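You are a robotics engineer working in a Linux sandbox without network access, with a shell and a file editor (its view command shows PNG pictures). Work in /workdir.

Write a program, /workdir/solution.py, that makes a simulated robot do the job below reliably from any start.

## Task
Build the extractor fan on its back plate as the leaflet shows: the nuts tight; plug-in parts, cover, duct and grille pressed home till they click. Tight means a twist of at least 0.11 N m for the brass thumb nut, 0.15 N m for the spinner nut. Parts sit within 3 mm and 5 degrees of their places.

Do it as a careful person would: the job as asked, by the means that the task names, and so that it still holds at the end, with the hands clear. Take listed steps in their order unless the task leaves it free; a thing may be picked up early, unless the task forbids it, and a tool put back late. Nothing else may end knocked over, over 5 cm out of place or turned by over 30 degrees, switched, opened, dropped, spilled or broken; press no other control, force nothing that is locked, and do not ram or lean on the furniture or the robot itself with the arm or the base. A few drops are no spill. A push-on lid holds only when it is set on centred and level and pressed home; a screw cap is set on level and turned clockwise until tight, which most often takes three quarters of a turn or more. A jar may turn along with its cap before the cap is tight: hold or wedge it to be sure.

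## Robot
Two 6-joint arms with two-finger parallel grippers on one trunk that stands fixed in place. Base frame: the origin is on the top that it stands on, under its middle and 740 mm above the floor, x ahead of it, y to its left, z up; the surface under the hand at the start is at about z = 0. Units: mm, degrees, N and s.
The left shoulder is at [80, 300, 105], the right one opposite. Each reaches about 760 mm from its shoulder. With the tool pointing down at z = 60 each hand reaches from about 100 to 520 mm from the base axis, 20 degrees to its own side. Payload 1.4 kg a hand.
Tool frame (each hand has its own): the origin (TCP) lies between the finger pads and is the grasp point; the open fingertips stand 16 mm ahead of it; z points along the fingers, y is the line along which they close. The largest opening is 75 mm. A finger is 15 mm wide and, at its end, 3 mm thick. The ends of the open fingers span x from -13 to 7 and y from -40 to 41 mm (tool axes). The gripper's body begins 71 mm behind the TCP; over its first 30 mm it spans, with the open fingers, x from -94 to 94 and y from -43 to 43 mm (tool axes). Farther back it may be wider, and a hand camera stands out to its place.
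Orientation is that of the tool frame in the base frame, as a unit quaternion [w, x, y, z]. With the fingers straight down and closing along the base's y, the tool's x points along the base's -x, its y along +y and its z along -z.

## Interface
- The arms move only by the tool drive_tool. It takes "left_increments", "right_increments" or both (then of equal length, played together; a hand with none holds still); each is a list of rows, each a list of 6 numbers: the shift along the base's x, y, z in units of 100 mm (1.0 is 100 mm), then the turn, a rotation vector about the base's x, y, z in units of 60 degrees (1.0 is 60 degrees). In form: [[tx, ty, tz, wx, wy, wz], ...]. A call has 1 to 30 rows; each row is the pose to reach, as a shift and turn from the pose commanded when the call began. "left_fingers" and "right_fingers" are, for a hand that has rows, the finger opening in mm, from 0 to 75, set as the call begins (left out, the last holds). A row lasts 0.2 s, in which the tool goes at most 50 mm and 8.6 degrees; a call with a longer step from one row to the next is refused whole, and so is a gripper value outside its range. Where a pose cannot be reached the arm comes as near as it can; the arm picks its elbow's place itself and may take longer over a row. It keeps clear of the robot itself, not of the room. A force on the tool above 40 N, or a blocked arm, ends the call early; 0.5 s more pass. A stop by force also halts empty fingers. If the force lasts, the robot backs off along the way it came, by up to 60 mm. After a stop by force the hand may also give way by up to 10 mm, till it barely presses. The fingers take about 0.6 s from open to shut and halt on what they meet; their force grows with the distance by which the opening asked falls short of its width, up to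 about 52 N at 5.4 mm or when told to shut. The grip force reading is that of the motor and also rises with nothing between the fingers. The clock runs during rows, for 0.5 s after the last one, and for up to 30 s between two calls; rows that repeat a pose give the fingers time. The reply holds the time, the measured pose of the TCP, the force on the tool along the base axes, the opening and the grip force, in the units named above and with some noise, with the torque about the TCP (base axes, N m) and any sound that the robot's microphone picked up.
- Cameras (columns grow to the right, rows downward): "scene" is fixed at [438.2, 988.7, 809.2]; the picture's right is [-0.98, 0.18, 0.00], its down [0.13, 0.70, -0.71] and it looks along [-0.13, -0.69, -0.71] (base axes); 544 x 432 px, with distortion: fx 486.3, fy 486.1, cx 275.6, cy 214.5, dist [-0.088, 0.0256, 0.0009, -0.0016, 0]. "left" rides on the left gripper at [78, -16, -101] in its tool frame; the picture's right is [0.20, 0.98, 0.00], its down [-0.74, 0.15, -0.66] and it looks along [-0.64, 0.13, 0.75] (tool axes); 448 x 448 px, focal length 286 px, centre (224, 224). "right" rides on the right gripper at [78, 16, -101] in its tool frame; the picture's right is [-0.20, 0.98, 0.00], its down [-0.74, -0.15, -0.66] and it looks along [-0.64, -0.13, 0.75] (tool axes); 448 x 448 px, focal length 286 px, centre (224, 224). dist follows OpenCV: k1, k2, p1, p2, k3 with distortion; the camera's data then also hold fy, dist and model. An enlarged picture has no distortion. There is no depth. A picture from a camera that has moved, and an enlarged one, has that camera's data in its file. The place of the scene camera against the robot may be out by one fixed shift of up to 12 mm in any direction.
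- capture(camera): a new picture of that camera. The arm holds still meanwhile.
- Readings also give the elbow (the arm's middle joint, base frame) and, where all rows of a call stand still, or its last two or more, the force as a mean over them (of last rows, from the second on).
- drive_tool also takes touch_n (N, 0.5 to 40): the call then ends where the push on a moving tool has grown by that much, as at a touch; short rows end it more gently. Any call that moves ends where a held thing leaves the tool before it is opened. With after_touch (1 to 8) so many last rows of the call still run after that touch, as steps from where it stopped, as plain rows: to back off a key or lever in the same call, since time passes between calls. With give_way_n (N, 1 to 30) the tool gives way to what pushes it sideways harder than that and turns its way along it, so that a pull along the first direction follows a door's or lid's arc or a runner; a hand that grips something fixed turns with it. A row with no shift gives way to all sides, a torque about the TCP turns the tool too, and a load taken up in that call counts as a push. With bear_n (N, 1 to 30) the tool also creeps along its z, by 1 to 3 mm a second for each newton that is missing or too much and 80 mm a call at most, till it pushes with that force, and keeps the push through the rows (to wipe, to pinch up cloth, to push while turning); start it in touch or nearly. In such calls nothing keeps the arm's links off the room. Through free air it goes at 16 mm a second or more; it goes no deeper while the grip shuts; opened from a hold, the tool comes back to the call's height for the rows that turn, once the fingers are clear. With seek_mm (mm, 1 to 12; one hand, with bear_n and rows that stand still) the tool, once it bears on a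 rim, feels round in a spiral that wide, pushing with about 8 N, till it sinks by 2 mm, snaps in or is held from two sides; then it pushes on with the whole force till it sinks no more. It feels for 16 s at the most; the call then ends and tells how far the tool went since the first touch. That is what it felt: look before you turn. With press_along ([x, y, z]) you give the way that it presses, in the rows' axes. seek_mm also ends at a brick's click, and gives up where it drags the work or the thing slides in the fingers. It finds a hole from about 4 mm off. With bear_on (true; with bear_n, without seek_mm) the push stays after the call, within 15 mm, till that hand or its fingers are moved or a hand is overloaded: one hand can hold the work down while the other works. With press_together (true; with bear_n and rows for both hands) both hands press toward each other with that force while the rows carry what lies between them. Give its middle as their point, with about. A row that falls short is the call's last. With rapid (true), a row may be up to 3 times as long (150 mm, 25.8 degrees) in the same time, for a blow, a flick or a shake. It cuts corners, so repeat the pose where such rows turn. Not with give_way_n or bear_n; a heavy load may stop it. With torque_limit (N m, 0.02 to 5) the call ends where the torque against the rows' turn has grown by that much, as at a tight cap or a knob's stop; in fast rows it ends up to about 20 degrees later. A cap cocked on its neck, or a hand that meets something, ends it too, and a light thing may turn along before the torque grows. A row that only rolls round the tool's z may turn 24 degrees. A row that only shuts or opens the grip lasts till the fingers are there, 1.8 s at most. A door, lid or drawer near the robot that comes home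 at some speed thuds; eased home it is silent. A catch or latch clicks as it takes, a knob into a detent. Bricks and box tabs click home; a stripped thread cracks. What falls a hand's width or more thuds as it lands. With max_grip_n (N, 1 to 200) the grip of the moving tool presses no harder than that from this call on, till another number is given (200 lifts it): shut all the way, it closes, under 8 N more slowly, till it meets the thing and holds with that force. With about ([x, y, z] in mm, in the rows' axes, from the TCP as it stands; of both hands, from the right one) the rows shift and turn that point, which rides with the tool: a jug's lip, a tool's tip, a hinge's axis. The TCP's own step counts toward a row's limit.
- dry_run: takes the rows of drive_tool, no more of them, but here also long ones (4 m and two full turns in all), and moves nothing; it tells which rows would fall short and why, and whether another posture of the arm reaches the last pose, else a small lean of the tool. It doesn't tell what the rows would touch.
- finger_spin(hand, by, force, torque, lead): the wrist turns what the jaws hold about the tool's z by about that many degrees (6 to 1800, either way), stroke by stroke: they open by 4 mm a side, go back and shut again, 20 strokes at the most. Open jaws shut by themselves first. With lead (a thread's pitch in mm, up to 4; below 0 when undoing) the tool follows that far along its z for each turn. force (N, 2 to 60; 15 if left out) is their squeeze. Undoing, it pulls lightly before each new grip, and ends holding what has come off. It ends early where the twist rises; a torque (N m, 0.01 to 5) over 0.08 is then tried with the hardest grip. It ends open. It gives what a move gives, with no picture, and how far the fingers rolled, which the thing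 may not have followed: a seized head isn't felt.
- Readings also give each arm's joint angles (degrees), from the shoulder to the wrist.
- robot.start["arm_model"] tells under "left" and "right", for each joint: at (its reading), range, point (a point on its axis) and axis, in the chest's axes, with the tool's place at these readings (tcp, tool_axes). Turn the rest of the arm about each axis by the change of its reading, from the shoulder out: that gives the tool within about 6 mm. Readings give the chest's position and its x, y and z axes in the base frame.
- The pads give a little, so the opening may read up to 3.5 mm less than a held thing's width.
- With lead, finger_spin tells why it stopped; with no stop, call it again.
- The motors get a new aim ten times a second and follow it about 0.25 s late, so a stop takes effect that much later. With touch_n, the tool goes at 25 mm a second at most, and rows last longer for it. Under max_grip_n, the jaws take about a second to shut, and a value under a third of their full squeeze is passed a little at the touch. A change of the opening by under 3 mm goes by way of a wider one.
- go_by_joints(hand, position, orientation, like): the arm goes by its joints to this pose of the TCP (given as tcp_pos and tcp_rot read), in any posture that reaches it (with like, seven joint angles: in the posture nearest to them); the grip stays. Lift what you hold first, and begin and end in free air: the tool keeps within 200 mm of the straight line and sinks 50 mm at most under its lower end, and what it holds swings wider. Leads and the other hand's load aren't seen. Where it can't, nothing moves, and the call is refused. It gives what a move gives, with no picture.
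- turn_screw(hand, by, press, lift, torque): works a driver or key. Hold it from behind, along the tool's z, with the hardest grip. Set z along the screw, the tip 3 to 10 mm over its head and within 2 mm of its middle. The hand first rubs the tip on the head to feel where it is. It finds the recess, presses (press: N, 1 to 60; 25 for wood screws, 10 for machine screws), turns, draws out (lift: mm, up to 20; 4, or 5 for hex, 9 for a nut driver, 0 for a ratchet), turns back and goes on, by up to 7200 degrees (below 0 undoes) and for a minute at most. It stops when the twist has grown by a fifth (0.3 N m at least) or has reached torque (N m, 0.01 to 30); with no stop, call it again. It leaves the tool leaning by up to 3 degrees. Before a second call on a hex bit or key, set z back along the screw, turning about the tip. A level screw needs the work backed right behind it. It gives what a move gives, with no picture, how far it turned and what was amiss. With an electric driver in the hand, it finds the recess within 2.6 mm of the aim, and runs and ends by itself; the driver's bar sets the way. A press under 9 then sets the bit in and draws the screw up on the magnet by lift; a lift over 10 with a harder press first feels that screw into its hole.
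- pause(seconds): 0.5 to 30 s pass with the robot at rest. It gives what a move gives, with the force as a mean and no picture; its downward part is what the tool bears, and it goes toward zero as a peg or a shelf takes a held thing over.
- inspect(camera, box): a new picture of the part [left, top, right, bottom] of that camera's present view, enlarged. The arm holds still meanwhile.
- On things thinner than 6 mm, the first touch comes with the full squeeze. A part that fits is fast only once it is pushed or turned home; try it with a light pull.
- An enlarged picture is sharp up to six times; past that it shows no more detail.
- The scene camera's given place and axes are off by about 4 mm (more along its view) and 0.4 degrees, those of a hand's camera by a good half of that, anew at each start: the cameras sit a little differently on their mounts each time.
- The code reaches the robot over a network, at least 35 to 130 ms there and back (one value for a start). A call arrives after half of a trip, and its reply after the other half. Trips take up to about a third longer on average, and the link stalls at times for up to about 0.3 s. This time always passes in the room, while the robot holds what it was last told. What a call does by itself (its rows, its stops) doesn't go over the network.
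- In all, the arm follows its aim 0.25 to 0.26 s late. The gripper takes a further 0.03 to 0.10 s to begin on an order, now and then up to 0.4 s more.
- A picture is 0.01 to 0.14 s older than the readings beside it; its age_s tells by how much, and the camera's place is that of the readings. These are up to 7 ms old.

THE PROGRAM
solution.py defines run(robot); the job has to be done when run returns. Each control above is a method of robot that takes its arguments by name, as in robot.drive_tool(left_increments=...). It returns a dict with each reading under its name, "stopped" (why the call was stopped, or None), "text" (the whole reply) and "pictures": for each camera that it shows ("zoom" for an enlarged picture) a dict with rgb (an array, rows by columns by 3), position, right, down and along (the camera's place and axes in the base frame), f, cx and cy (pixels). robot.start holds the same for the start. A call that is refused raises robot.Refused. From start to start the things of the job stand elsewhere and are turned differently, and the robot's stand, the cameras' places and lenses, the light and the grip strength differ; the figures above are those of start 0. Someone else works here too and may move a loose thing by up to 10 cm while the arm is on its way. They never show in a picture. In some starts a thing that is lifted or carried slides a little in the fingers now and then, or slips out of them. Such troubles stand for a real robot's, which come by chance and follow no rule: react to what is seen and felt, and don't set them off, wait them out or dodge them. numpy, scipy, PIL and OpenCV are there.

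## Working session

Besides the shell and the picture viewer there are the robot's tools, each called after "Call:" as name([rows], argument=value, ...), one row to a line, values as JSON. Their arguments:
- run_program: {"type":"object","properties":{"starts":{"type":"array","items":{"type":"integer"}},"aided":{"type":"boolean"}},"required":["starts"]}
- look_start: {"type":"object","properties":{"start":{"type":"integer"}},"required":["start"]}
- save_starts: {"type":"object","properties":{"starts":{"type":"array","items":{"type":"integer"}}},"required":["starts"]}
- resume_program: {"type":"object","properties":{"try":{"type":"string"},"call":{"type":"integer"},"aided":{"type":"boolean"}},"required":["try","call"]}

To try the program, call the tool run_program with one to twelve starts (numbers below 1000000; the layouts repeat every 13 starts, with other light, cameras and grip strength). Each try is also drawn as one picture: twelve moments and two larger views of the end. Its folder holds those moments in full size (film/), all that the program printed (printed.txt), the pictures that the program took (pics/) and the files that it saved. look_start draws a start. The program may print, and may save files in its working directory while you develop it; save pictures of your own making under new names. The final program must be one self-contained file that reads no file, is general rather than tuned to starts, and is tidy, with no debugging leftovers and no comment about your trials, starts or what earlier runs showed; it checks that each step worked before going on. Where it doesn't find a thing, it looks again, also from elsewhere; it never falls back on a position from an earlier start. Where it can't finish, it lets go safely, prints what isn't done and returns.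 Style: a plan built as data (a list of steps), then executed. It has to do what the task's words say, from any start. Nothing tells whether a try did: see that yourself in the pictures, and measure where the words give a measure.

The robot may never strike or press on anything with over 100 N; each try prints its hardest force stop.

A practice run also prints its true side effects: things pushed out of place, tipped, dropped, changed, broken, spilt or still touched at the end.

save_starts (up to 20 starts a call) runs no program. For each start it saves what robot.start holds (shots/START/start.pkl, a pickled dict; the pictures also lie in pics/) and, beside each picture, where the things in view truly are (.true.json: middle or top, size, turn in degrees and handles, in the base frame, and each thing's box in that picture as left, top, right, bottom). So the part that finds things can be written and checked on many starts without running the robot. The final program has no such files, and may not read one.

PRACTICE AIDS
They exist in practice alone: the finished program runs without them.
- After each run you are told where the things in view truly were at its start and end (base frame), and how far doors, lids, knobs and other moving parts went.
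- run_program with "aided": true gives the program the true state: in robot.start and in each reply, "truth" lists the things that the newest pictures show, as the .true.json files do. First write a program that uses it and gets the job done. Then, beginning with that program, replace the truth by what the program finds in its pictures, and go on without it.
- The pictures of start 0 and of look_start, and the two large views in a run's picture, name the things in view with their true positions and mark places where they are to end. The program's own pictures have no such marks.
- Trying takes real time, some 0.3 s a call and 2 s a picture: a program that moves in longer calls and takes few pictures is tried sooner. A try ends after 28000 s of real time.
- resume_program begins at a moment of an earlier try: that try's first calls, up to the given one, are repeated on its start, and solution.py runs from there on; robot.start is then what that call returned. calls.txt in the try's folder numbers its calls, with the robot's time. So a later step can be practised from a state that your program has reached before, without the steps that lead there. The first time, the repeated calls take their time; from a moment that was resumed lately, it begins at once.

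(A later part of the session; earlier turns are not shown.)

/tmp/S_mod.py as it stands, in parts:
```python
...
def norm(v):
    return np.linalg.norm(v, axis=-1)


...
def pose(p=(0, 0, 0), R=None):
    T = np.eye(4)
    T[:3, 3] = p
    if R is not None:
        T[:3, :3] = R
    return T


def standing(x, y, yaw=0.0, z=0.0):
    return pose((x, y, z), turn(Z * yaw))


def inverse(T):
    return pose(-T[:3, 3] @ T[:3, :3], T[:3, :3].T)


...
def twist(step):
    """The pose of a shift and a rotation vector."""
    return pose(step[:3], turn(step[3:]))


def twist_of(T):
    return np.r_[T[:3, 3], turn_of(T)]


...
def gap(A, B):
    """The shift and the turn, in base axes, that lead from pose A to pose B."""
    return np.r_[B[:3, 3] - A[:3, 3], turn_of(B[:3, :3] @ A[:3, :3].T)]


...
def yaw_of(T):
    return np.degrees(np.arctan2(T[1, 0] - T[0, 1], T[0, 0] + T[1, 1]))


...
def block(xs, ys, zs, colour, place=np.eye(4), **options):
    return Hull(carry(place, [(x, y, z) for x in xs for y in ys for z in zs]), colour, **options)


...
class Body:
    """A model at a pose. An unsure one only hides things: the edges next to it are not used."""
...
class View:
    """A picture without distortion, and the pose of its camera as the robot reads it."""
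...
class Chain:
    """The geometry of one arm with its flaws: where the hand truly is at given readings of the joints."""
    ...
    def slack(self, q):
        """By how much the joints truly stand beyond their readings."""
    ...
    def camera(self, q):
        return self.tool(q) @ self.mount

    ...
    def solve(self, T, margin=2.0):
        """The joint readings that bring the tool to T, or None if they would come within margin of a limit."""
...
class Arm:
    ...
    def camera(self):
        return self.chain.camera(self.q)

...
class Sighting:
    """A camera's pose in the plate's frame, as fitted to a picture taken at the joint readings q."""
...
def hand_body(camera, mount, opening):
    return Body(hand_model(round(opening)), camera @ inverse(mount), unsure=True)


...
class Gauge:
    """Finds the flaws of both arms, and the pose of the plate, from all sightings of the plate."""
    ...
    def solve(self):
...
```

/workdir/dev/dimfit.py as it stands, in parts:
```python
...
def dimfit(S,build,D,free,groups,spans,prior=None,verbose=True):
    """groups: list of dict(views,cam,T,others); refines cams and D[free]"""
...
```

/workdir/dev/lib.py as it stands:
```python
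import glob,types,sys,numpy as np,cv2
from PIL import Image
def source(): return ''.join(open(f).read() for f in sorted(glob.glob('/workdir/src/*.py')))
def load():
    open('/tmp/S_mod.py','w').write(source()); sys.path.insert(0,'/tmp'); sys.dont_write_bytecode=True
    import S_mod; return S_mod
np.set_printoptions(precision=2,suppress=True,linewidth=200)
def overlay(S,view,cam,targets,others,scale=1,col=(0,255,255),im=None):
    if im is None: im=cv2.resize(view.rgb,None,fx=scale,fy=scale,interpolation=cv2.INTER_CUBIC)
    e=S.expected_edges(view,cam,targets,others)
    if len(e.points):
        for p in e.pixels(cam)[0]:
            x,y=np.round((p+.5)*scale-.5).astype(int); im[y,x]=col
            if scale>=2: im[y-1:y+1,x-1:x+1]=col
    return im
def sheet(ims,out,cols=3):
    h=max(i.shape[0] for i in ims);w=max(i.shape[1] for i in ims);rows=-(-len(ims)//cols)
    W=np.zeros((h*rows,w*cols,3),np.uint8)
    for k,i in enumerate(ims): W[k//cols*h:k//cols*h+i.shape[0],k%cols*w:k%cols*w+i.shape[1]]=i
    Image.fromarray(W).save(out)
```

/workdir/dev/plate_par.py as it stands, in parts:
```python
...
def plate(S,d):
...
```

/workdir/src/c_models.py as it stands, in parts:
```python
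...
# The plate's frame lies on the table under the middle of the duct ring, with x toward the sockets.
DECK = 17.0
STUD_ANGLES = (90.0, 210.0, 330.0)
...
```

Call:
run_program(starts=[4,0,9], aided=true)

```text
start 4: the program ran to its end; ended at 270 s after 103 calls; force stops 0; side effects: none; picture: runs/013_start4/film.png
truly, at the start (base frame, mm): motor grommet middle [271.0, 340.0, 5.0], turned 106.0 degrees; motor grommet middle [439.0, 341.0, 5.0], turned 10.0 degrees; motor grommet middle [379.0, 416.0, 5.0], turned 18.0 degrees; fan motor middle [120.0, -8.0, 39.0], turned 154.0 degrees; impeller middle [459.0, -1.0, 15.0], turned 180.0 degrees; brass thumb nut middle [278.0, -38.0, 11.0], turned 77.0 degrees; brass thumb nut middle [280.0, -176.0, 11.0], turned 101.0 degrees; brass thumb nut middle [101.0, 134.0, 11.0], turned -10.0 degrees; spinner nut middle [345.0, -160.0, 10.0], turned 105.0 degrees; motor capacitor middle [280.0, 68.0, 16.0], turned 81.0 degrees; timer module middle [517.0, 86.0, 15.0], turned -21.0 degrees; damp sensor middle [633.0, -142.0, 13.0], turned -95.0 degrees; wiring cover middle [452.0, -134.0, 21.0], turned -93.0 degrees; fan duct middle [488.0, 490.0, 46.0], turned -9.0 degrees; fan grille middle [219.0, 571.0, 12.0], turned 62.0 degrees; fan leaflet middle [711.0, 186.0, 133.0], turned -89.0 degrees
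truly, at the end (base frame, mm): motor grommet middle [271.0, 340.0, 5.0], turned 106.0 degrees; motor grommet middle [439.0, 341.0, 5.0], turned 10.0 degrees; motor grommet middle [379.0, 416.0, 5.0], turned 18.0 degrees; fan motor middle [120.0, -8.0, 39.0], turned 154.0 degrees; impeller middle [459.0, -1.0, 15.0], turned 180.0 degrees; brass thumb nut middle [278.0, -38.0, 11.0], turned 77.0 degrees; brass thumb nut middle [280.0, -176.0, 11.0], turned 101.0 degrees; brass thumb nut middle [101.0, 134.0, 11.0], turned -10.0 degrees; spinner nut middle [345.0, -160.0, 10.0], turned 105.0 degrees; motor capacitor middle [280.0, 68.0, 16.0], turned 81.0 degrees; timer module middle [517.0, 86.0, 15.0], turned -21.0 degrees; damp sensor middle [633.0, -142.0, 13.0], turned -95.0 degrees; wiring cover middle [452.0, -134.0, 21.0], turned -93.0 degrees; fan duct middle [488.0, 490.0, 46.0], turned -9.0 degrees; fan grille middle [219.0, 571.0, 12.0], turned 62.0 degrees
anchor 1.8999999999999995 [ 0.09  0.   -0.   -0.    0.01 -0.  ]
anchor 1.9000000000000004 [-0.08 -0.    0.05 -0.04 -0.02  0.11]
-20 (np.float64(0.8751799926747919), 1107) 0.7585347629999999
plate [375.91 211.62] -92.29444812170212
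left [-43.  11.  20. 296.] None
left [-39.  29. -12. 308.] ('0.86', 1140)
left [-84.  10. -18. 258.] ('0.86', 1067)
left [106.  26.   2. 262.] ('0.90', 990)
left [-78.  38.   1. 220.] None
left [-106.   16.   -2.  206.] ('0.87', 901)
left [ 33.  33.   6. 258.] ('0.85', 1132)
left [-81.  31.  11. 395.] None
left [ 70.  38. -21. 315.] ('0.88', 1191)
left [ 91.  11.   5. 196.] ('0.87', 841)
left [ 37.   2.  16. 245.] ('0.92', 1123)
left [-29.   6.  11. 236.] ('0.89', 1143)
left [ 71.   7.   3. 241.] ('0.90', 1083)
left [114.   2. -15. 209.] ('0.89', 784)
left [-56.  28.  12. 223.] None
left [-28.  11.  10. 309.] ('0.86', 1224)
left [ 20.  32.  14. 285.] ('0.84', 1111)
left [-12.   8. -23. 243.] ('0.89', 1127)
right [  1.  29. -12. 390.] None
right [-47.  32. -23. 381.] None
right [-25.  39.   8. 370.] None
right [-69.  39.  15. 284.] ('0.78', 1097)
right [ 83.  27.   6. 265.] ('0.86', 1237)
right [  9.  29.   2. 349.] ('0.80', 1252)
right [-79.  38. -21. 323.] None
right [-82.  26. -13. 225.] ('0.84', 1200)
right [-100.   38.    9.  436.] None
right [-87.  38.  11. 407.] None
right [-33.  37.  19. 445.] None
right [103.  38.   9. 262.] ('0.83', 1235)
right [ -6.  30.   9. 336.] ('0.82', 1250)
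right [-79.  28. -11. 284.] ('0.84', 1175)
right [ 48.  26.  18. 261.] ('0.83', 1231)
right [ 89.  27.  -6. 316.] ('0.87', 1222)
right [107.  40. -27. 405.] ('0.79', 1172)
right [100.  35.  13. 366.] ('0.78', 1249)
right [-74.  31. -12. 355.] None
right [ 25.  32. -17. 346.] ('0.83', 1241)
right [ 67.  40.  -1. 267.] ('0.84', 1179)
right [-61.  32.  13. 242.] ('0.88', 1159)
[380.64 231.79 -87.42]
[-2.67  0.09 -0.85  0.64 -0.37  2.03 -0.12  1.92  1.18 -2.52  1.83  0.43  1.59  0.07  0.18  0.07]
[ 2.29  0.8  -0.98 -4.36  1.02 -2.89 -0.06  0.73  0.88  2.02  1.64  1.21 -2.36 -0.02  0.06 -0.02]

start 0: the program ran to its end; ended at 232 s after 87 calls; force stops 0; side effects: none; picture: runs/013_start0/film.png
truly, at the start (base frame, mm): motor grommet middle [252.0, 352.0, 5.0], turned 73.0 degrees; motor grommet middle [400.0, 339.0, 5.0], turned 39.0 degrees; motor grommet middle [610.0, 436.0, 5.0], turned 153.0 degrees; fan motor middle [245.0, 52.0, 39.0], turned 40.0 degrees; impeller middle [316.0, -96.0, 15.0], turned -38.0 degrees; brass thumb nut middle [526.0, 67.0, 11.0], turned 112.0 degrees; brass thumb nut middle [150.0, 112.0, 11.0], turned 102.0 degrees; brass thumb nut middle [346.0, 296.0, 11.0], turned 115.0 degrees; spinner nut middle [192.0, -131.0, 10.0], turned 129.0 degrees; motor capacitor middle [82.0, 89.0, 16.0], turned 66.0 degrees; timer module middle [209.0, 194.0, 15.0], turned -62.0 degrees; damp sensor middle [187.0, -57.0, 13.0], turned 21.0 degrees; wiring cover middle [306.0, -297.0, 21.0], turned -86.0 degrees; fan duct middle [641.0, 231.0, 46.0], turned -76.0 degrees; fan grille middle [456.0, 463.0, 12.0], turned -57.0 degrees; fan leaflet middle [657.0, -66.0, 133.0], turned -135.0 degrees
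truly, at the end (base frame, mm): motor grommet middle [252.0, 352.0, 5.0], turned 73.0 degrees; motor grommet middle [400.0, 339.0, 5.0], turned 39.0 degrees; motor grommet middle [610.0, 436.0, 5.0], turned 153.0 degrees; fan motor middle [245.0, 52.0, 39.0], turned 40.0 degrees; impeller middle [316.0, -96.0, 15.0], turned -38.0 degrees; brass thumb nut middle [526.0, 67.0, 11.0], turned 112.0 degrees; brass thumb nut middle [346.0, 296.0, 11.0], turned 115.0 degrees; spinner nut middle [192.0, -131.0, 10.0], turned 129.0 degrees; motor capacitor middle [82.0, 89.0, 16.0], turned 66.0 degrees; wiring cover middle [306.0, -297.0, 21.0], turned -86.0 degrees; fan duct middle [641.0, 231.0, 46.0], turned -76.0 degrees; fan grille middle [456.0, 463.0, 12.0], turned -57.0 degrees
anchor 1.7999999999999998 [-0.03  0.01 -0.01 -0.01 -0.08 -0.01]
anchor 1.799999999999999 [ 0.07  0.02 -0.04  0.03  0.03 -0.01]
-20 (np.float64(0.871531469404558), 947) 0.770340229
plate [424.32 173.9 ] -135.3457256553265
left [-43.  11.  20. 296.] ('0.89', 1188)
left [-39.  29. -12. 308.] ('0.85', 1176)
left [-84.  10. -18. 258.] ('0.82', 1077)
left [106.  26.   2. 262.] ('0.89', 1109)
left [-78.  38.   1. 220.] ('0.86', 1110)
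left [-106.   16.   -2.  206.] ('0.88', 941)
left [ 33.  33.   6. 258.] ('0.85', 1203)
left [-81.  31.  11. 395.] None
left [ 70.  38. -21. 315.] ('0.86', 1164)
left [ 91.  11.   5. 196.] None
left [-29.   6.  11. 236.] ('0.90', 1159)
left [-91.  22.  -7. 379.] None
left [ 71.   7.   3. 241.] ('0.87', 1016)
left [114.   2. -15. 209.] ('0.90', 964)
left [-56.  28.  12. 223.] ('0.87', 1138)
left [-28.  11.  10. 309.] ('0.87', 1237)
left [ 20.  32.  14. 285.] ('0.84', 1263)
right [  1.  29. -12. 390.] ('0.81', 1158)
right [-47.  32. -23. 381.] ('0.82', 1199)
right [-25.  39.   8. 370.] ('0.82', 1185)
right [-69.  39.  15. 284.] ('0.87', 1265)
right [ 83.  27.   6. 265.] ('0.83', 1212)
right [  9.  29.   2. 349.] ('0.83', 1315)
right [-79.  38. -21. 323.] ('0.85', 1263)
right [-82.  26. -13. 225.] ('0.89', 1146)
right [ 55.  23.   6. 199.] ('0.88', 1103)
right [-16.  24. -21. 290.] ('0.86', 1238)
right [-37.  34.  -5. 211.] ('0.88', 1142)
right [ 98.  21. -23. 219.] ('0.88', 1026)
right [-100.   38.    9.  436.] None
right [-35.  28. -26. 233.] ('0.81', 1200)
right [-74.  21. -18. 253.] ('0.87', 1256)
[ 426.59  163.36 -136.08]
[ 0.97  0.03 -1.65 -0.57  0.49  0.11  0.12  2.6   1.07 -3.62 -2.18  2.39  3.47  0.03  0.2   0.24]
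[-1.32  0.31  1.89  1.98  0.21 -1.88  0.19 -2.05  1.5  -0.87  0.07 -0.76 -2.15  0.04 -0.18 -0.19]

start 9: the program ran to its end; ended at 262 s after 96 calls; force stops 0; side effects: none; picture: runs/013_start9/film.png
truly, at the start (base frame, mm): motor grommet middle [422.0, 301.0, 5.0], turned 180.0 degrees; motor grommet middle [533.0, 183.0, 5.0], turned 163.0 degrees; motor grommet middle [173.0, -4.0, 5.0], turned -51.0 degrees; fan motor middle [347.0, 349.0, 39.0], turned 109.0 degrees; impeller middle [363.0, -139.0, 15.0], turned 71.0 degrees; brass thumb nut middle [307.0, 178.0, 11.0], turned -27.0 degrees; brass thumb nut middle [397.0, 250.0, 11.0], turned 116.0 degrees; brass thumb nut middle [217.0, -10.0, 11.0], turned -74.0 degrees; spinner nut middle [292.0, 231.0, 10.0], turned 161.0 degrees; motor capacitor middle [110.0, 120.0, 16.0], turned 104.0 degrees; timer module middle [290.0, -18.0, 15.0], turned -90.0 degrees; damp sensor middle [220.0, 163.0, 13.0], turned 15.0 degrees; wiring cover middle [140.0, -120.0, 21.0], turned -67.0 degrees; fan duct middle [712.0, 193.0, 46.0], turned -47.0 degrees; fan grille middle [492.0, 429.0, 12.0], turned -28.0 degrees; fan leaflet middle [620.0, -186.0, 133.0], turned -137.0 degrees
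truly, at the end (base frame, mm): motor grommet middle [422.0, 301.0, 5.0], turned 180.0 degrees; motor grommet middle [533.0, 183.0, 5.0], turned 163.0 degrees; motor grommet middle [173.0, -4.0, 5.0], turned -51.0 degrees; fan motor middle [347.0, 349.0, 39.0], turned 109.0 degrees; impeller middle [363.0, -139.0, 15.0], turned 71.0 degrees; brass thumb nut middle [307.0, 178.0, 11.0], turned -27.0 degrees; brass thumb nut middle [397.0, 250.0, 11.0], turned 116.0 degrees; brass thumb nut middle [217.0, -10.0, 11.0], turned -74.0 degrees; spinner nut middle [292.0, 231.0, 10.0], turned 161.0 degrees; motor capacitor middle [110.0, 120.0, 16.0], turned 104.0 degrees; timer module middle [290.0, -18.0, 15.0], turned -90.0 degrees; damp sensor middle [220.0, 163.0, 13.0], turned 15.0 degrees; wiring cover middle [140.0, -120.0, 21.0], turned -67.0 degrees; fan duct middle [712.0, 193.0, 46.0], turned -47.0 degrees; fan grille middle [492.0, 429.0, 12.0], turned -28.0 degrees; fan leaflet middle [620.0, -186.0, 133.0], turned -137.0 degrees
anchor 1.7999999999999998 [ 0.01 -0.02 -0.    0.02 -0.01  0.  ]
anchor 1.9000000000000004 [-0.03  0.02  0.01 -0.01  0.02 -0.01]
-20 (np.float64(0.8164083934508796), 945) 0.579386892
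plate [413.1  101.15] -136.2330803219385
left [-39.  29. -12. 308.] ('0.86', 1165)
left [-84.  10. -18. 258.] None
left [106.  26.   2. 262.] ('0.90', 1096)
left [-78.  38.   1. 220.] None
left [ 28.  29.   7. 428.] ('0.87', 1208)
left [-106.   16.   -2.  206.] ('0.87', 929)
left [ 33.  33.   6. 258.] ('0.85', 1213)
left [-81.  31.  11. 395.] None
left [ 82.  33.  23. 313.] ('0.87', 1199)
left [ 70.  38. -21. 315.] ('0.88', 1177)
left [ 91.  11.   5. 196.] None
left [-91.  22.  -7. 379.] None
left [ 71.   7.   3. 241.] ('0.89', 1008)
left [114.   2. -15. 209.] ('0.90', 962)
left [-56.  28.  12. 223.] ('0.88', 1169)
left [ 20.  32.  14. 285.] ('0.86', 1227)
left [ 22.  36.  11. 320.] ('0.86', 1201)
left [-97.  14. -17. 225.] ('0.88', 1051)
left [  1.  29. -12. 390.] ('0.87', 1163)
right [-47.  32. -23. 381.] ('0.85', 1205)
right [-25.  39.   8. 370.] ('0.85', 1191)
right [-69.  39.  15. 284.] ('0.89', 1240)
right [ 83.  27.   6. 265.] ('0.85', 1197)
right [  9.  29.   2. 349.] ('0.84', 1295)
right [-79.  38. -21. 323.] ('0.88', 1222)
right [-82.  26. -13. 225.] ('0.92', 1129)
right [ 55.  23.   6. 199.] ('0.91', 1115)
right [-16.  24. -21. 290.] ('0.88', 1258)
right [-37.  34.  -5. 211.] ('0.90', 1163)
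right [ 98.  21. -23. 219.] ('0.88', 1029)
right [-108.   30.   17.  428.] None
right [-100.   38.    9.  436.] ('0.86', 1144)
right [-51.  18.   3. 320.] ('0.92', 1252)
right [ 34.  19. -26. 204.] None
right [-74.  21. -18. 253.] ('0.88', 1301)
[ 429.69   81.44 -137.52]
[ 2.17  0.4  -1.72 -2.49 -0.18  0.4  -0.16  1.74  2.08 -0.54  1.06  0.96  2.91 -0.2   0.25  0.16]
[-2.5   1.14  0.23  4.06  2.05 -3.04 -0.04 -0.67  1.65 -1.61 -0.39 -4.15  1.45 -0.11  0.02 -0.  ]
```

```bash
cd /workdir/dev; cat > t11.py <<'E'
from lib import *; S=load()
import pickle
from types import SimpleNamespace as N
ims=[];E=[]
class A:
    def __init__(s,n): s.name=n; s.chain=S.Chain(n)
for st in(4,0,9):
    log,land,truth=pickle.load(open(f'../runs/013_start{st}/log.pkl','rb'))
    arms={n:A(n) for n in('left','right')}; G=S.Gauge(list(arms.values()))
    for n,q,p,g,r in log:
        if g: G.sightings.append(S.Sighting(arms[n],q,*g))
    s=G.solve(); s=G.solve()
    R=np.array([S.twist_of(S.inverse(G.plate)@x.arm.chain.camera(x.q)@S.inverse(x.camera)) for x in G.sightings]); print(st,'rms',R[:14].std(0),R[14:].std(0),'spread',np.mean([x.spread for x in G.sightings],0))
    dq=[S.gap(S.Chain(n).camera(q),S.View(p).read) for n,q,p,g,r in log]; print('  read-vs-q',np.std(dq[:14],0))
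    for n,q,p,g,r in log:
        if not g and len(ims)<12:
            v=S.View(p); im=v.rgb.copy(); h=v.hues
            m=np.zeros_like(im)
            for k,c in(('grey',(128,128,128)),('red',(255,0,0)),('yellow',(255,255,0)),('wood',(150,90,30)),('blue',(0,0,255))): m[h[k]]=c
            ims+=[im,m]
    E+=[(np.sign(q-p)*(got-q),t,dt) for n,p,q,got,t,dt in land]
e=np.array([x[0] for x in E]); print('landing (overshoot +)',e.mean(0),e.std(0),abs(e).max(0)); print('plan t',np.mean([x[1] for x in E]),np.max([x[1] for x in E]),'move t',np.mean([x[2] for x in E]))
sheet(ims,'/tmp/a.png',4)
E
python3 t11.py
```

```text
4 rms [0.48 0.48 0.32 0.13 0.16 0.12] [0.83 0.81 0.67 0.15 0.13 0.13] spread [0.13 0.13 0.18 0.11 0.09 0.06]
  read-vs-q [0.27 0.3  0.15 0.05 0.04 0.03]
0 rms [0.53 0.45 0.59 0.13 0.12 0.13] [0.43 0.75 1.48 0.14 0.16 0.13] spread [0.13 0.12 0.16 0.1  0.08 0.06]
  read-vs-q [0.24 0.26 0.21 0.05 0.04 0.03]
9 rms [0.68 0.67 0.69 0.16 0.07 0.13] [0.74 1.06 1.9  0.1  0.13 0.22] spread [0.14 0.14 0.18 0.1  0.09 0.06]
  read-vs-q [0.33 0.2  0.21 0.02 0.03 0.03]
landing (overshoot +) [-0.06  0.11 -0.17 -0.12 -0.12 -0.16] [0.12 0.33 0.36 0.27 0.24 0.23] [0.42 0.85 1.48 0.82 0.82 1.  ]
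plan t 0.04882775909243698 0.19710367699999765 move t 9.547899159663864
```

View /tmp/a.png

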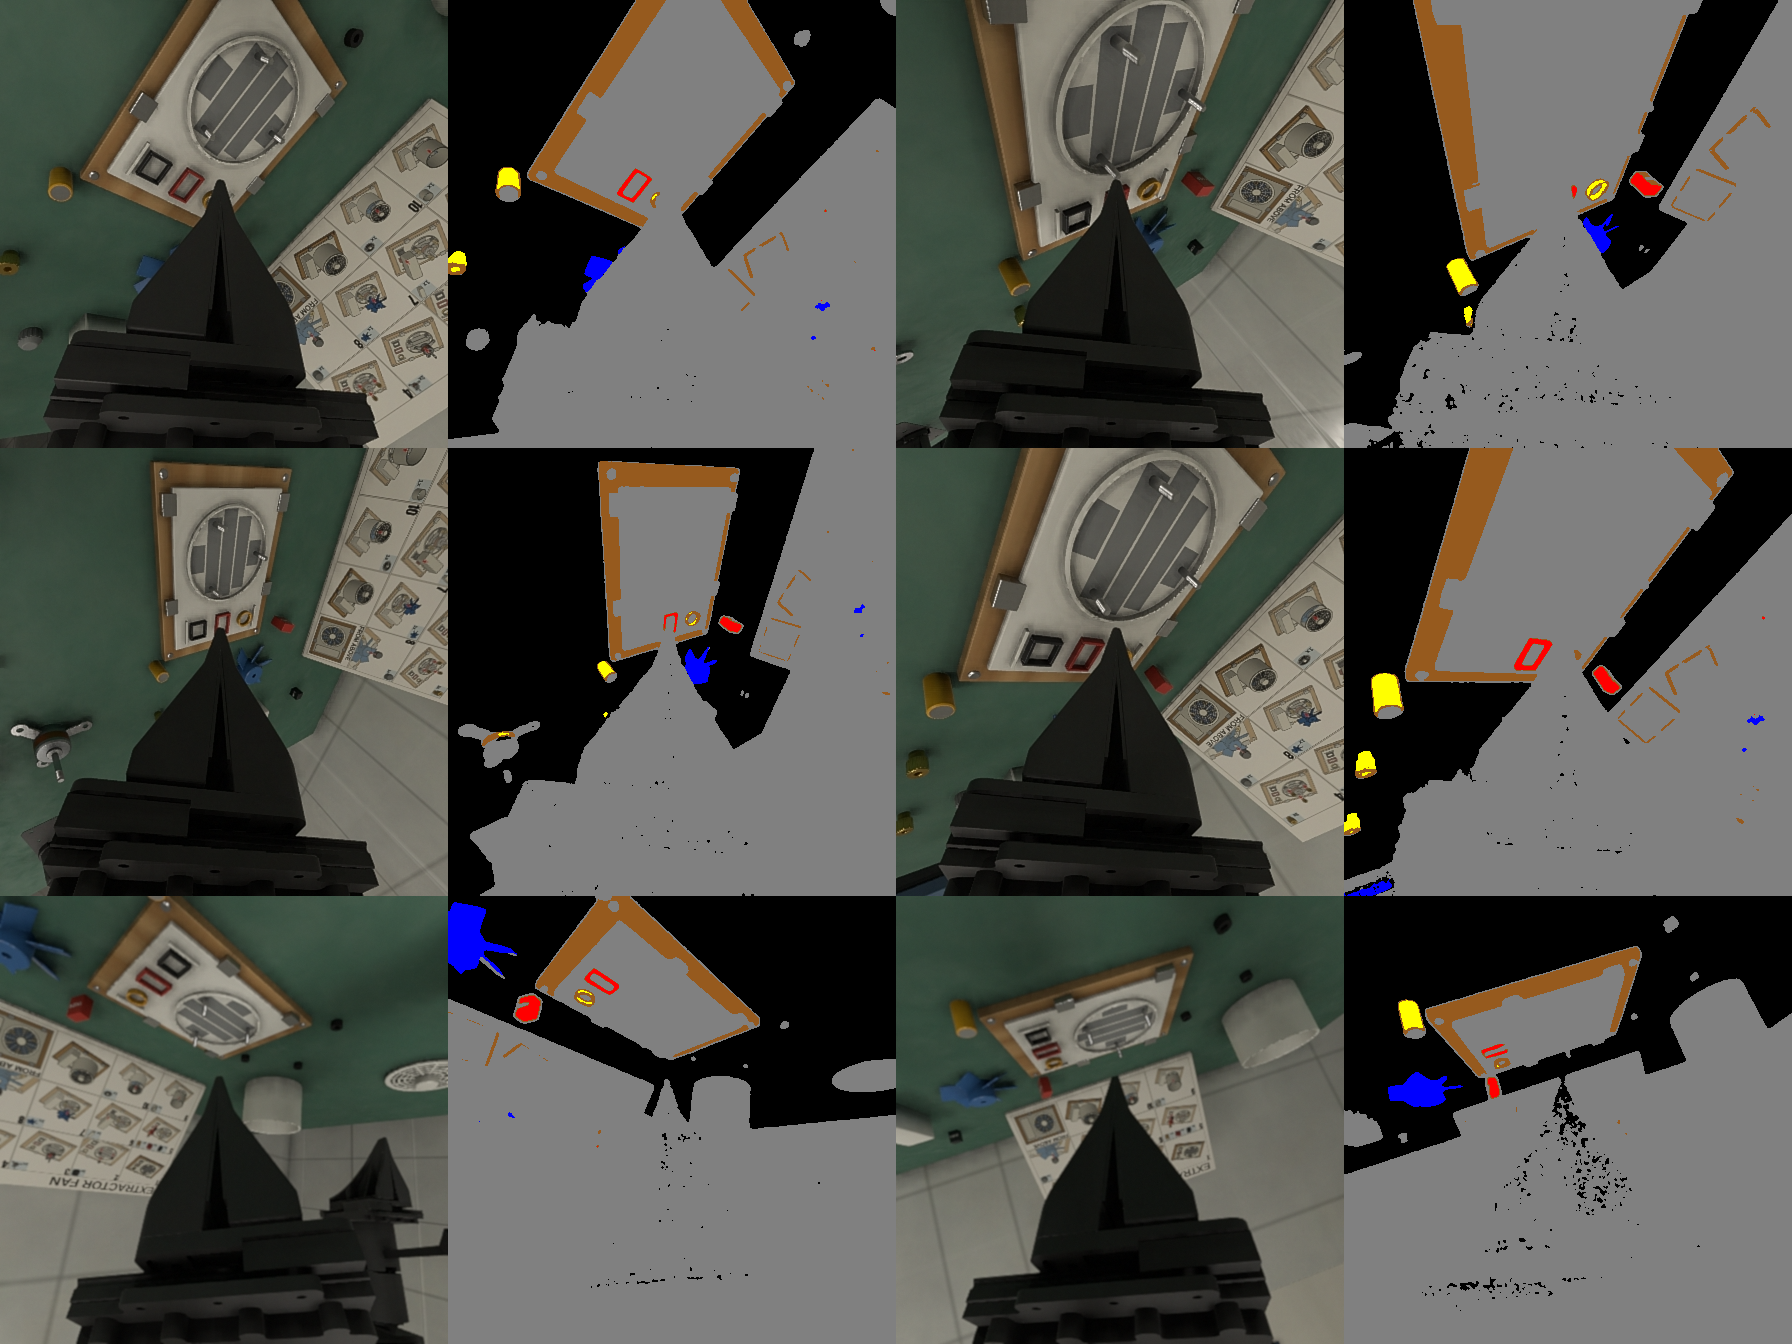

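```bash
cd /workdir/dev; cat > t12.py <<'E'
from lib import *; S=load()
import pickle,sys
from scipy.optimize import least_squares
data={}
for st in(4,0,9):
    log,land,truth=pickle.load(open(f'../runs/013_start{st}/log.pkl','rb'))
    rows=[]
    for n,q,p,g,r in log:
        k=int(np.argmin([abs(x[3]-q).max()+(x[0]!=n) for x in land])); d=np.sign(land[k][2]-land[k][1])
        if g: rows.append((n,q,d,g[0],g[1]))
    data[st]=rows
def loads(c,q):
    f=np.zeros(16); f[6:10]=1; return S.Chain(c,f).slack(q)
def model(kind):
  tot=0;out=[]
  for st,rows in data.items():
    Ls=[loads(n,q) for n,q,*_ in rows]; ch={n:S.Chain(n) for n in('left','right')}
    def feats(q,d,L):
        F=[np.diag(np.ones(6)),np.diag(L)[:,1:5]]
        if 'dir' in kind: F.append(np.diag(d)*.1)
        if 'sign' in kind: F.append(np.diag(np.tanh(L/.005))[:,3:5]*.1)
        if 'gain' in kind: F.append(np.diag(np.radians(q-[0,20,80,60,90,0]))*.2)
        return np.hstack(F)
    Fs=[feats(q,d,L) for (n,q,d,*_),L in zip(rows,Ls)]; m=Fs[0].shape[1]; nb=6 if 'base' in kind else 0; w=m+6+nb
    def res(s,raw=False):
        P=S.inverse(S.standing(*s[:3])); o=[]
        for (n,q,d,cam,sp),F in zip(rows,Fs):
            x=s[3:].reshape(2,-1)[int(n=='right')]; B=S.pose(ch[n].base)@S.twist(x[m+6:]*[1,1,1,.2,.2,.01])@S.pose(-ch[n].base) if nb else np.eye(4)
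            e=S.twist_of(P@B@ch[n].camera(q+F@x[:m])@S.twist(x[m:m+6]*[1,1,1,.1,.1,.1])@S.inverse(cam)); o.append(e if raw else e/np.hypot(sp,[.3,.3,.3,.05,.05,.05]))
        return np.array(o) if raw else np.r_[np.ravel(o),s[3:]/2]
    T=ch['left'].camera(rows[0][1])@S.inverse(rows[0][3]); s=least_squares(res,np.r_[T[:2,3],S.yaw_of(T),np.zeros(2*w)],max_nfev=5,method='lm' if 0 else 'trf').x
    tot+=(res(s)**2).sum(); out.append((res(s,1).std(0),s[3:].reshape(2,-1)))
  print(kind,'chi2 %.0f'%tot,np.mean([o[0] for o in out],0))
  if len(sys.argv)>1:
    for o in out: print(o[1])
for k in(sys.argv[1:] or['','dir','sign','gain','base','dir sign']): model(k)
E
python3 t12.py
```

```text
 chi2 2284 [0.61 0.73 0.94 0.19 0.17 0.14]
dir chi2 1785 [0.57 0.53 0.84 0.2  0.17 0.12]
sign chi2 2241 [0.6  0.71 0.94 0.2  0.17 0.14]
gain chi2 1887 [0.55 0.63 0.88 0.17 0.15 0.14]
base chi2 1038 [0.5  0.64 0.41 0.11 0.08 0.11]
dir sign chi2 1762 [0.55 0.53 0.84 0.2  0.17 0.12]
```

```bash
cd /workdir/dev; python3 t12.py 'base dir' 'base dir gain'
```

```text
base dir chi2 680 [0.43 0.39 0.36 0.12 0.08 0.09]
[[-2.51  0.31  0.55  0.69 -0.68  2.09 -0.04 -0.11  1.14  1.47 -0.31 -0.25 -0.24 -0.29 -0.08 -0.35  2.29  2.01  0.48  0.98  1.25  0.12  0.45  0.43 -2.14  1.87 -3.24  0.03]
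 [ 2.21 -0.32 -0.28 -4.68  0.6  -2.43  0.33  0.91  0.53  4.15 -0.59 -0.13 -0.2  -0.12  0.33 -0.59  1.26  1.48 -3.14 -0.79  0.84  0.03 -0.45 -0.43  0.77 -3.41 -2.12  0.02]]
[[ 1.47  0.53 -0.33 -0.57  0.11  0.43  0.01  0.71  0.13 -0.   -0.39  0.26  0.03 -0.36 -0.22 -0.18 -1.62  3.38  2.6  -0.04  1.85  1.93 -0.27  1.79 -1.38  1.54 -4.17 -0.01]
 [-1.39 -0.18  0.37  2.3  -0.56 -1.13  0.35  0.49  3.21  4.01 -1.24 -0.21 -0.3   0.08 -0.67 -0.5  -0.55  0.75 -3.32 -0.47 -1.22 -1.09  0.27 -1.79 -2.54 -3.73 -4.66 -0.01]]
[[ 2.81 -0.02 -0.64 -2.67 -0.48  0.76  0.05  0.73  0.02  0.82 -0.34  0.08  0.1  -0.17  0.67 -0.41  1.62  2.7   1.65 -1.    2.32  1.39 -0.53  0.72 -0.52  2.85 -1.47 -0.03]
 [-2.77 -0.01  1.01  4.18  1.16 -2.23  0.39 -0.8   3.66  4.59 -1.71 -0.08  0.15  0.05 -0.64 -0.67 -1.03 -1.25 -0.5  -1.36  0.9   0.75  0.53 -0.72 -4.35 -4.27 -5.23 -0.03]]
base dir gain chi2 624 [0.43 0.38 0.35 0.12 0.07 0.08]
[[-2.53  0.24  0.62  0.63 -0.68  2.13  0.03 -0.11  2.05  0.13 -0.46 -0.23 -0.26 -0.34 -0.15 -0.14  0.7   0.19  0.21  0.49 -0.33 -0.13  2.29  1.78  0.75  1.07  1.3   0.16  0.44  0.24 -1.69  1.86
  -3.37  0.03]
 [ 2.06 -0.56  0.4  -4.51  0.6  -2.45  0.55 -0.05 -0.31  0.56 -0.74 -0.2  -0.23 -0.04  0.2  -0.71  0.85  0.14  0.64 -0.47 -1.54  0.09  1.18  0.65 -2.11 -0.66  0.87  0.08 -0.44 -0.24  0.82 -2.54
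  -2.61  0.02]]
[[ 1.52  0.29 -0.03 -0.39  0.11  0.45  0.14 -0.23 -0.55 -0.01 -0.54  0.09 -0.05 -0.4  -0.3   0.17  1.05  0.09  0.94 -0.08  1.09 -0.24 -1.54  3.14  2.84  0.2   1.87  1.92 -0.3   1.64 -1.64  1.98
  -3.29 -0.02]
 [-1.58 -0.37  0.45  2.37 -0.6  -1.09  0.64  0.51  3.33  0.58 -1.36 -0.24 -0.35  0.03 -0.7  -0.56  0.43 -1.07 -0.58 -0.69 -1.8   0.06 -0.56  0.27 -2.67 -0.52 -1.2  -1.06  0.3  -1.64 -2.79 -2.86
  -5.71 -0.02]]
[[ 2.79 -0.39 -0.17 -2.74 -0.43  0.72  0.35 -0.07 -0.43  0.03 -0.41  0.07 -0.11 -0.13  0.6  -0.39  0.97 -0.33  1.57  0.71  0.72  0.01  1.61  2.36  1.96 -0.86  2.36  1.43 -0.52  0.61  0.4   3.11
  -0.63 -0.03]
 [-2.69  0.25  1.54  4.15  1.19 -2.16  0.46 -1.59  3.95  0.89 -1.6  -0.12  0.21  0.17 -0.62 -0.59 -0.7   0.35  0.81  0.24 -2.51 -0.2  -1.06 -1.86  0.11 -1.52  0.89  0.76  0.52 -0.61 -3.58 -2.96
  -6.41 -0.03]]
```

```bash
cd /workdir/dev; cat > t13.py <<'E'
from dimfit import *; S=load()
import pickle
from plate_par import plate,D
D.update(hb=12,hp=17,bb=2,pb=2,v0=53.1,v1=44.5,v2=16.15,vp=21.03,vw=9.42,ro=58.5,ri=55.3,rh=6,sh=24,cy=40,cro=12.3,cri=9.55,ch=6.7,th=6.7,dh=6.7,wall=2.75,ry=58,rx=18.5,rz=5,k0=-58,k1=55,ky1=85,kh=19,z0=0)
def build(S,d):
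    M=plate(S,d); M.solids[0]=S.block((d['bx0'],d['bx1']),(-d['by'],d['by']),(d['z0'],d['hb']),S.WOOD,bevel=d['bb'],step=5); return M
G=[]
for st in(4,0,9):
    log,land,truth=pickle.load(open(f'../runs/013_start{st}/log.pkl','rb'))
    for n,q,p,g,r in log:
        if g and S.norm(g[0][:3,3])<310: G.append(dict(views=[S.View(p)],cam=g[0],T=np.eye(4),others=[S.hand_body(g[0],S.MOUNTS[n],0)]))
print(len(G))
free='z0 bx0 bx1 by hb px0 px1 py bb pb v0 v1 v2 vp vw vh ro ri rh sh cy dy cro cri ch tx tw th dx dw dh wall ry rz k0 k1 ky0 ky1 kh'.split()
D=dimfit(S,build,D,free,G,[2,1.5,1.2,1],verbose=False)
sheet([overlay(S,g['views'][0],g['cam'],[S.Body(build(S,D),g['T'])],g['others'],2) for g in G[3:5]+G[20:22]],'/tmp/a.png',2)
E
time python3 t13.py
```

```text
49
match 0.93 z0=-1.06(0.10) bx0=-92.14(0.09) bx1=142.05(0.04) by=88.11(0.04) hb=11.18(0.07) px0=-72.90(0.07) px1=122.91(0.04) py=72.88(0.04) bb=1.84(0.14) pb=1.87(0.10) v0=53.06(2.00) v1=44.35(2.00) v2=16.00(2.00) vp=21.05(2.00) vw=9.22(2.00) vh=-0.27(2.00) ro=58.94(0.04) ri=55.17(0.05) rh=5.39(0.07) sh=23.75(0.07) cy=40.01(0.04) dy=-39.96(0.03) cro=12.25(0.03) cri=9.34(0.03) ch=5.72(0.07) tx=14.50(0.03) tw=8.49(0.02) th=6.31(0.05) dx=10.49(0.02) dw=9.50(0.03) dh=6.35(0.06) wall=2.77(0.03) ry=58.08(0.05) rz=4.49(0.09) k0=-57.98(0.07) k1=55.07(0.04) ky0=69.11(0.04) ky1=85.22(0.05) kh=18.82(0.05)
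real	0m32.789s
user	0m32.420s
sys	0m4.473s
```

View /tmp/a.png

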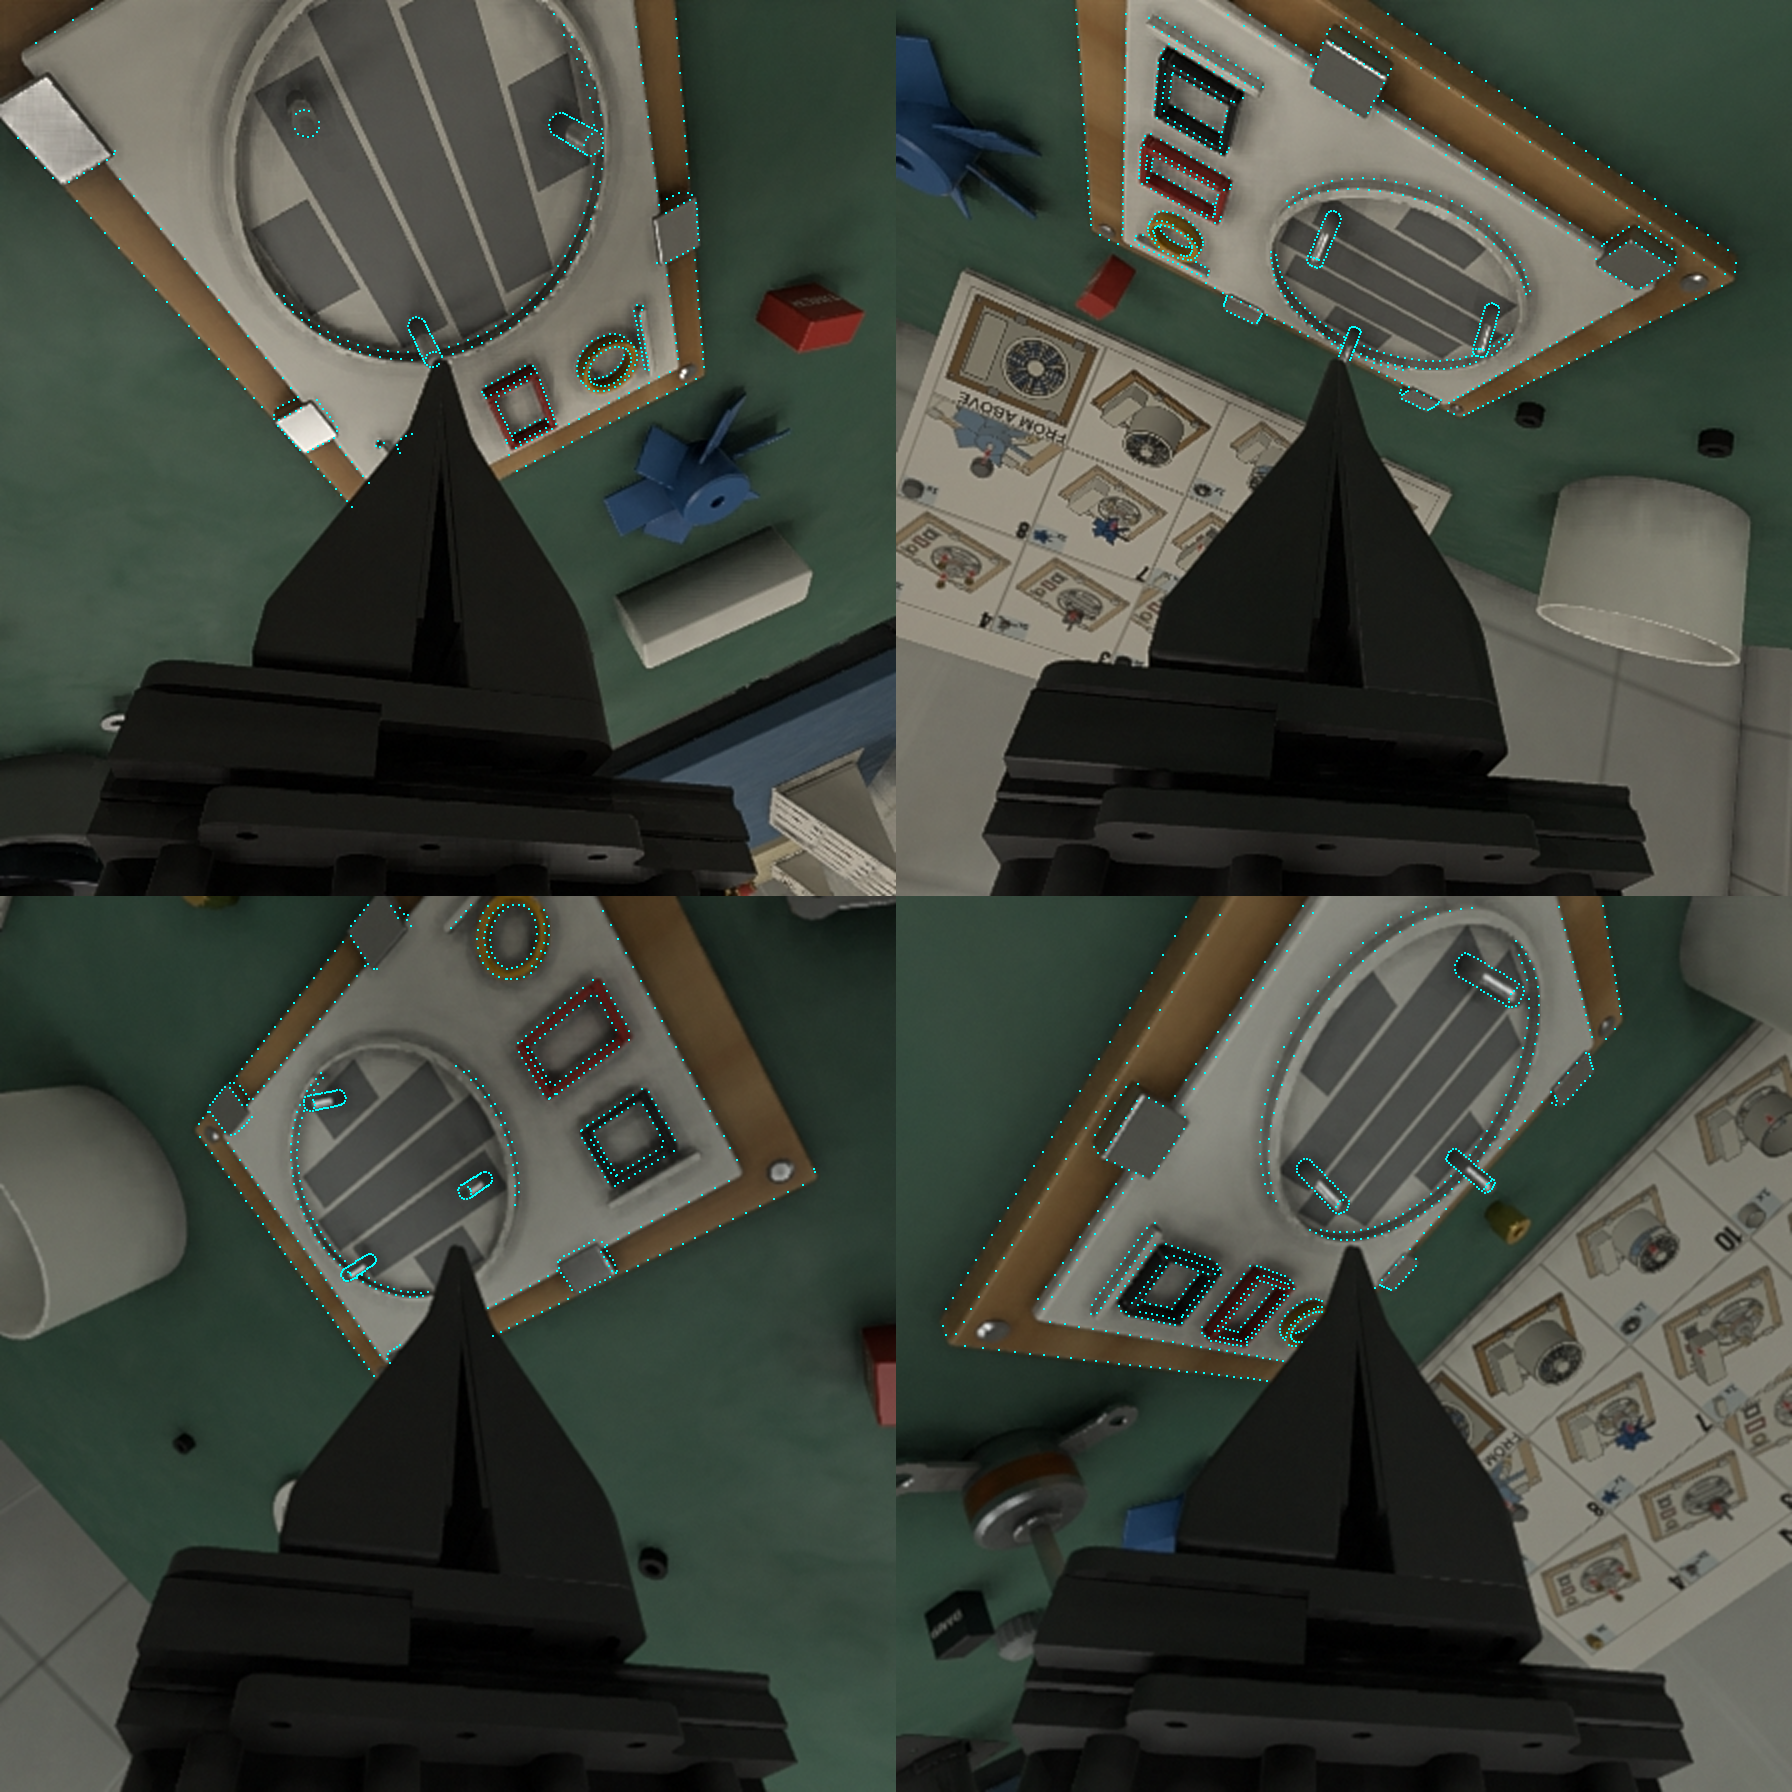

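```bash
cd /workdir/dev; sed -i 's/^def build/D.update(hp=18,kh=20,vh=.1)\ndef build/; s/ vw vh ro/ vw ro/; s/cam=g\[0\],T/cam=S.shifted(g[0],S.Z),T/' t13.py; python3 t13.py; cd ..; python3 - <<'E'
s=open('src/c_models.py').read()
s=s.replace("DECK = 17.0","DECK = 18.0")
open('src/c_models.py','w').write(s)
E
```

```text
49
match 0.94 z0=-0.03(0.10) bx0=-92.10(0.08) bx1=142.04(0.04) by=88.08(0.04) hb=12.13(0.06) px0=-72.90(0.06) px1=122.91(0.03) py=72.89(0.04) bb=1.77(0.14) pb=1.94(0.09) v0=52.96(0.09) v1=44.26(0.04) v2=15.91(0.04) vp=21.06(0.02) vw=9.09(0.01) ro=59.00(0.04) ri=55.06(0.03) rh=5.52(0.05) sh=23.68(0.08) cy=39.99(0.04) dy=-39.97(0.03) cro=12.25(0.03) cri=9.33(0.03) ch=5.67(0.07) tx=14.48(0.03) tw=8.48(0.02) th=6.26(0.05) dx=10.48(0.02) dw=9.49(0.03) dh=6.28(0.05) wall=2.79(0.02) ry=58.08(0.06) rz=4.44(0.09) k0=-57.96(0.06) k1=55.08(0.04) ky0=69.11(0.04) ky1=85.20(0.04) kh=19.80(0.05)
```

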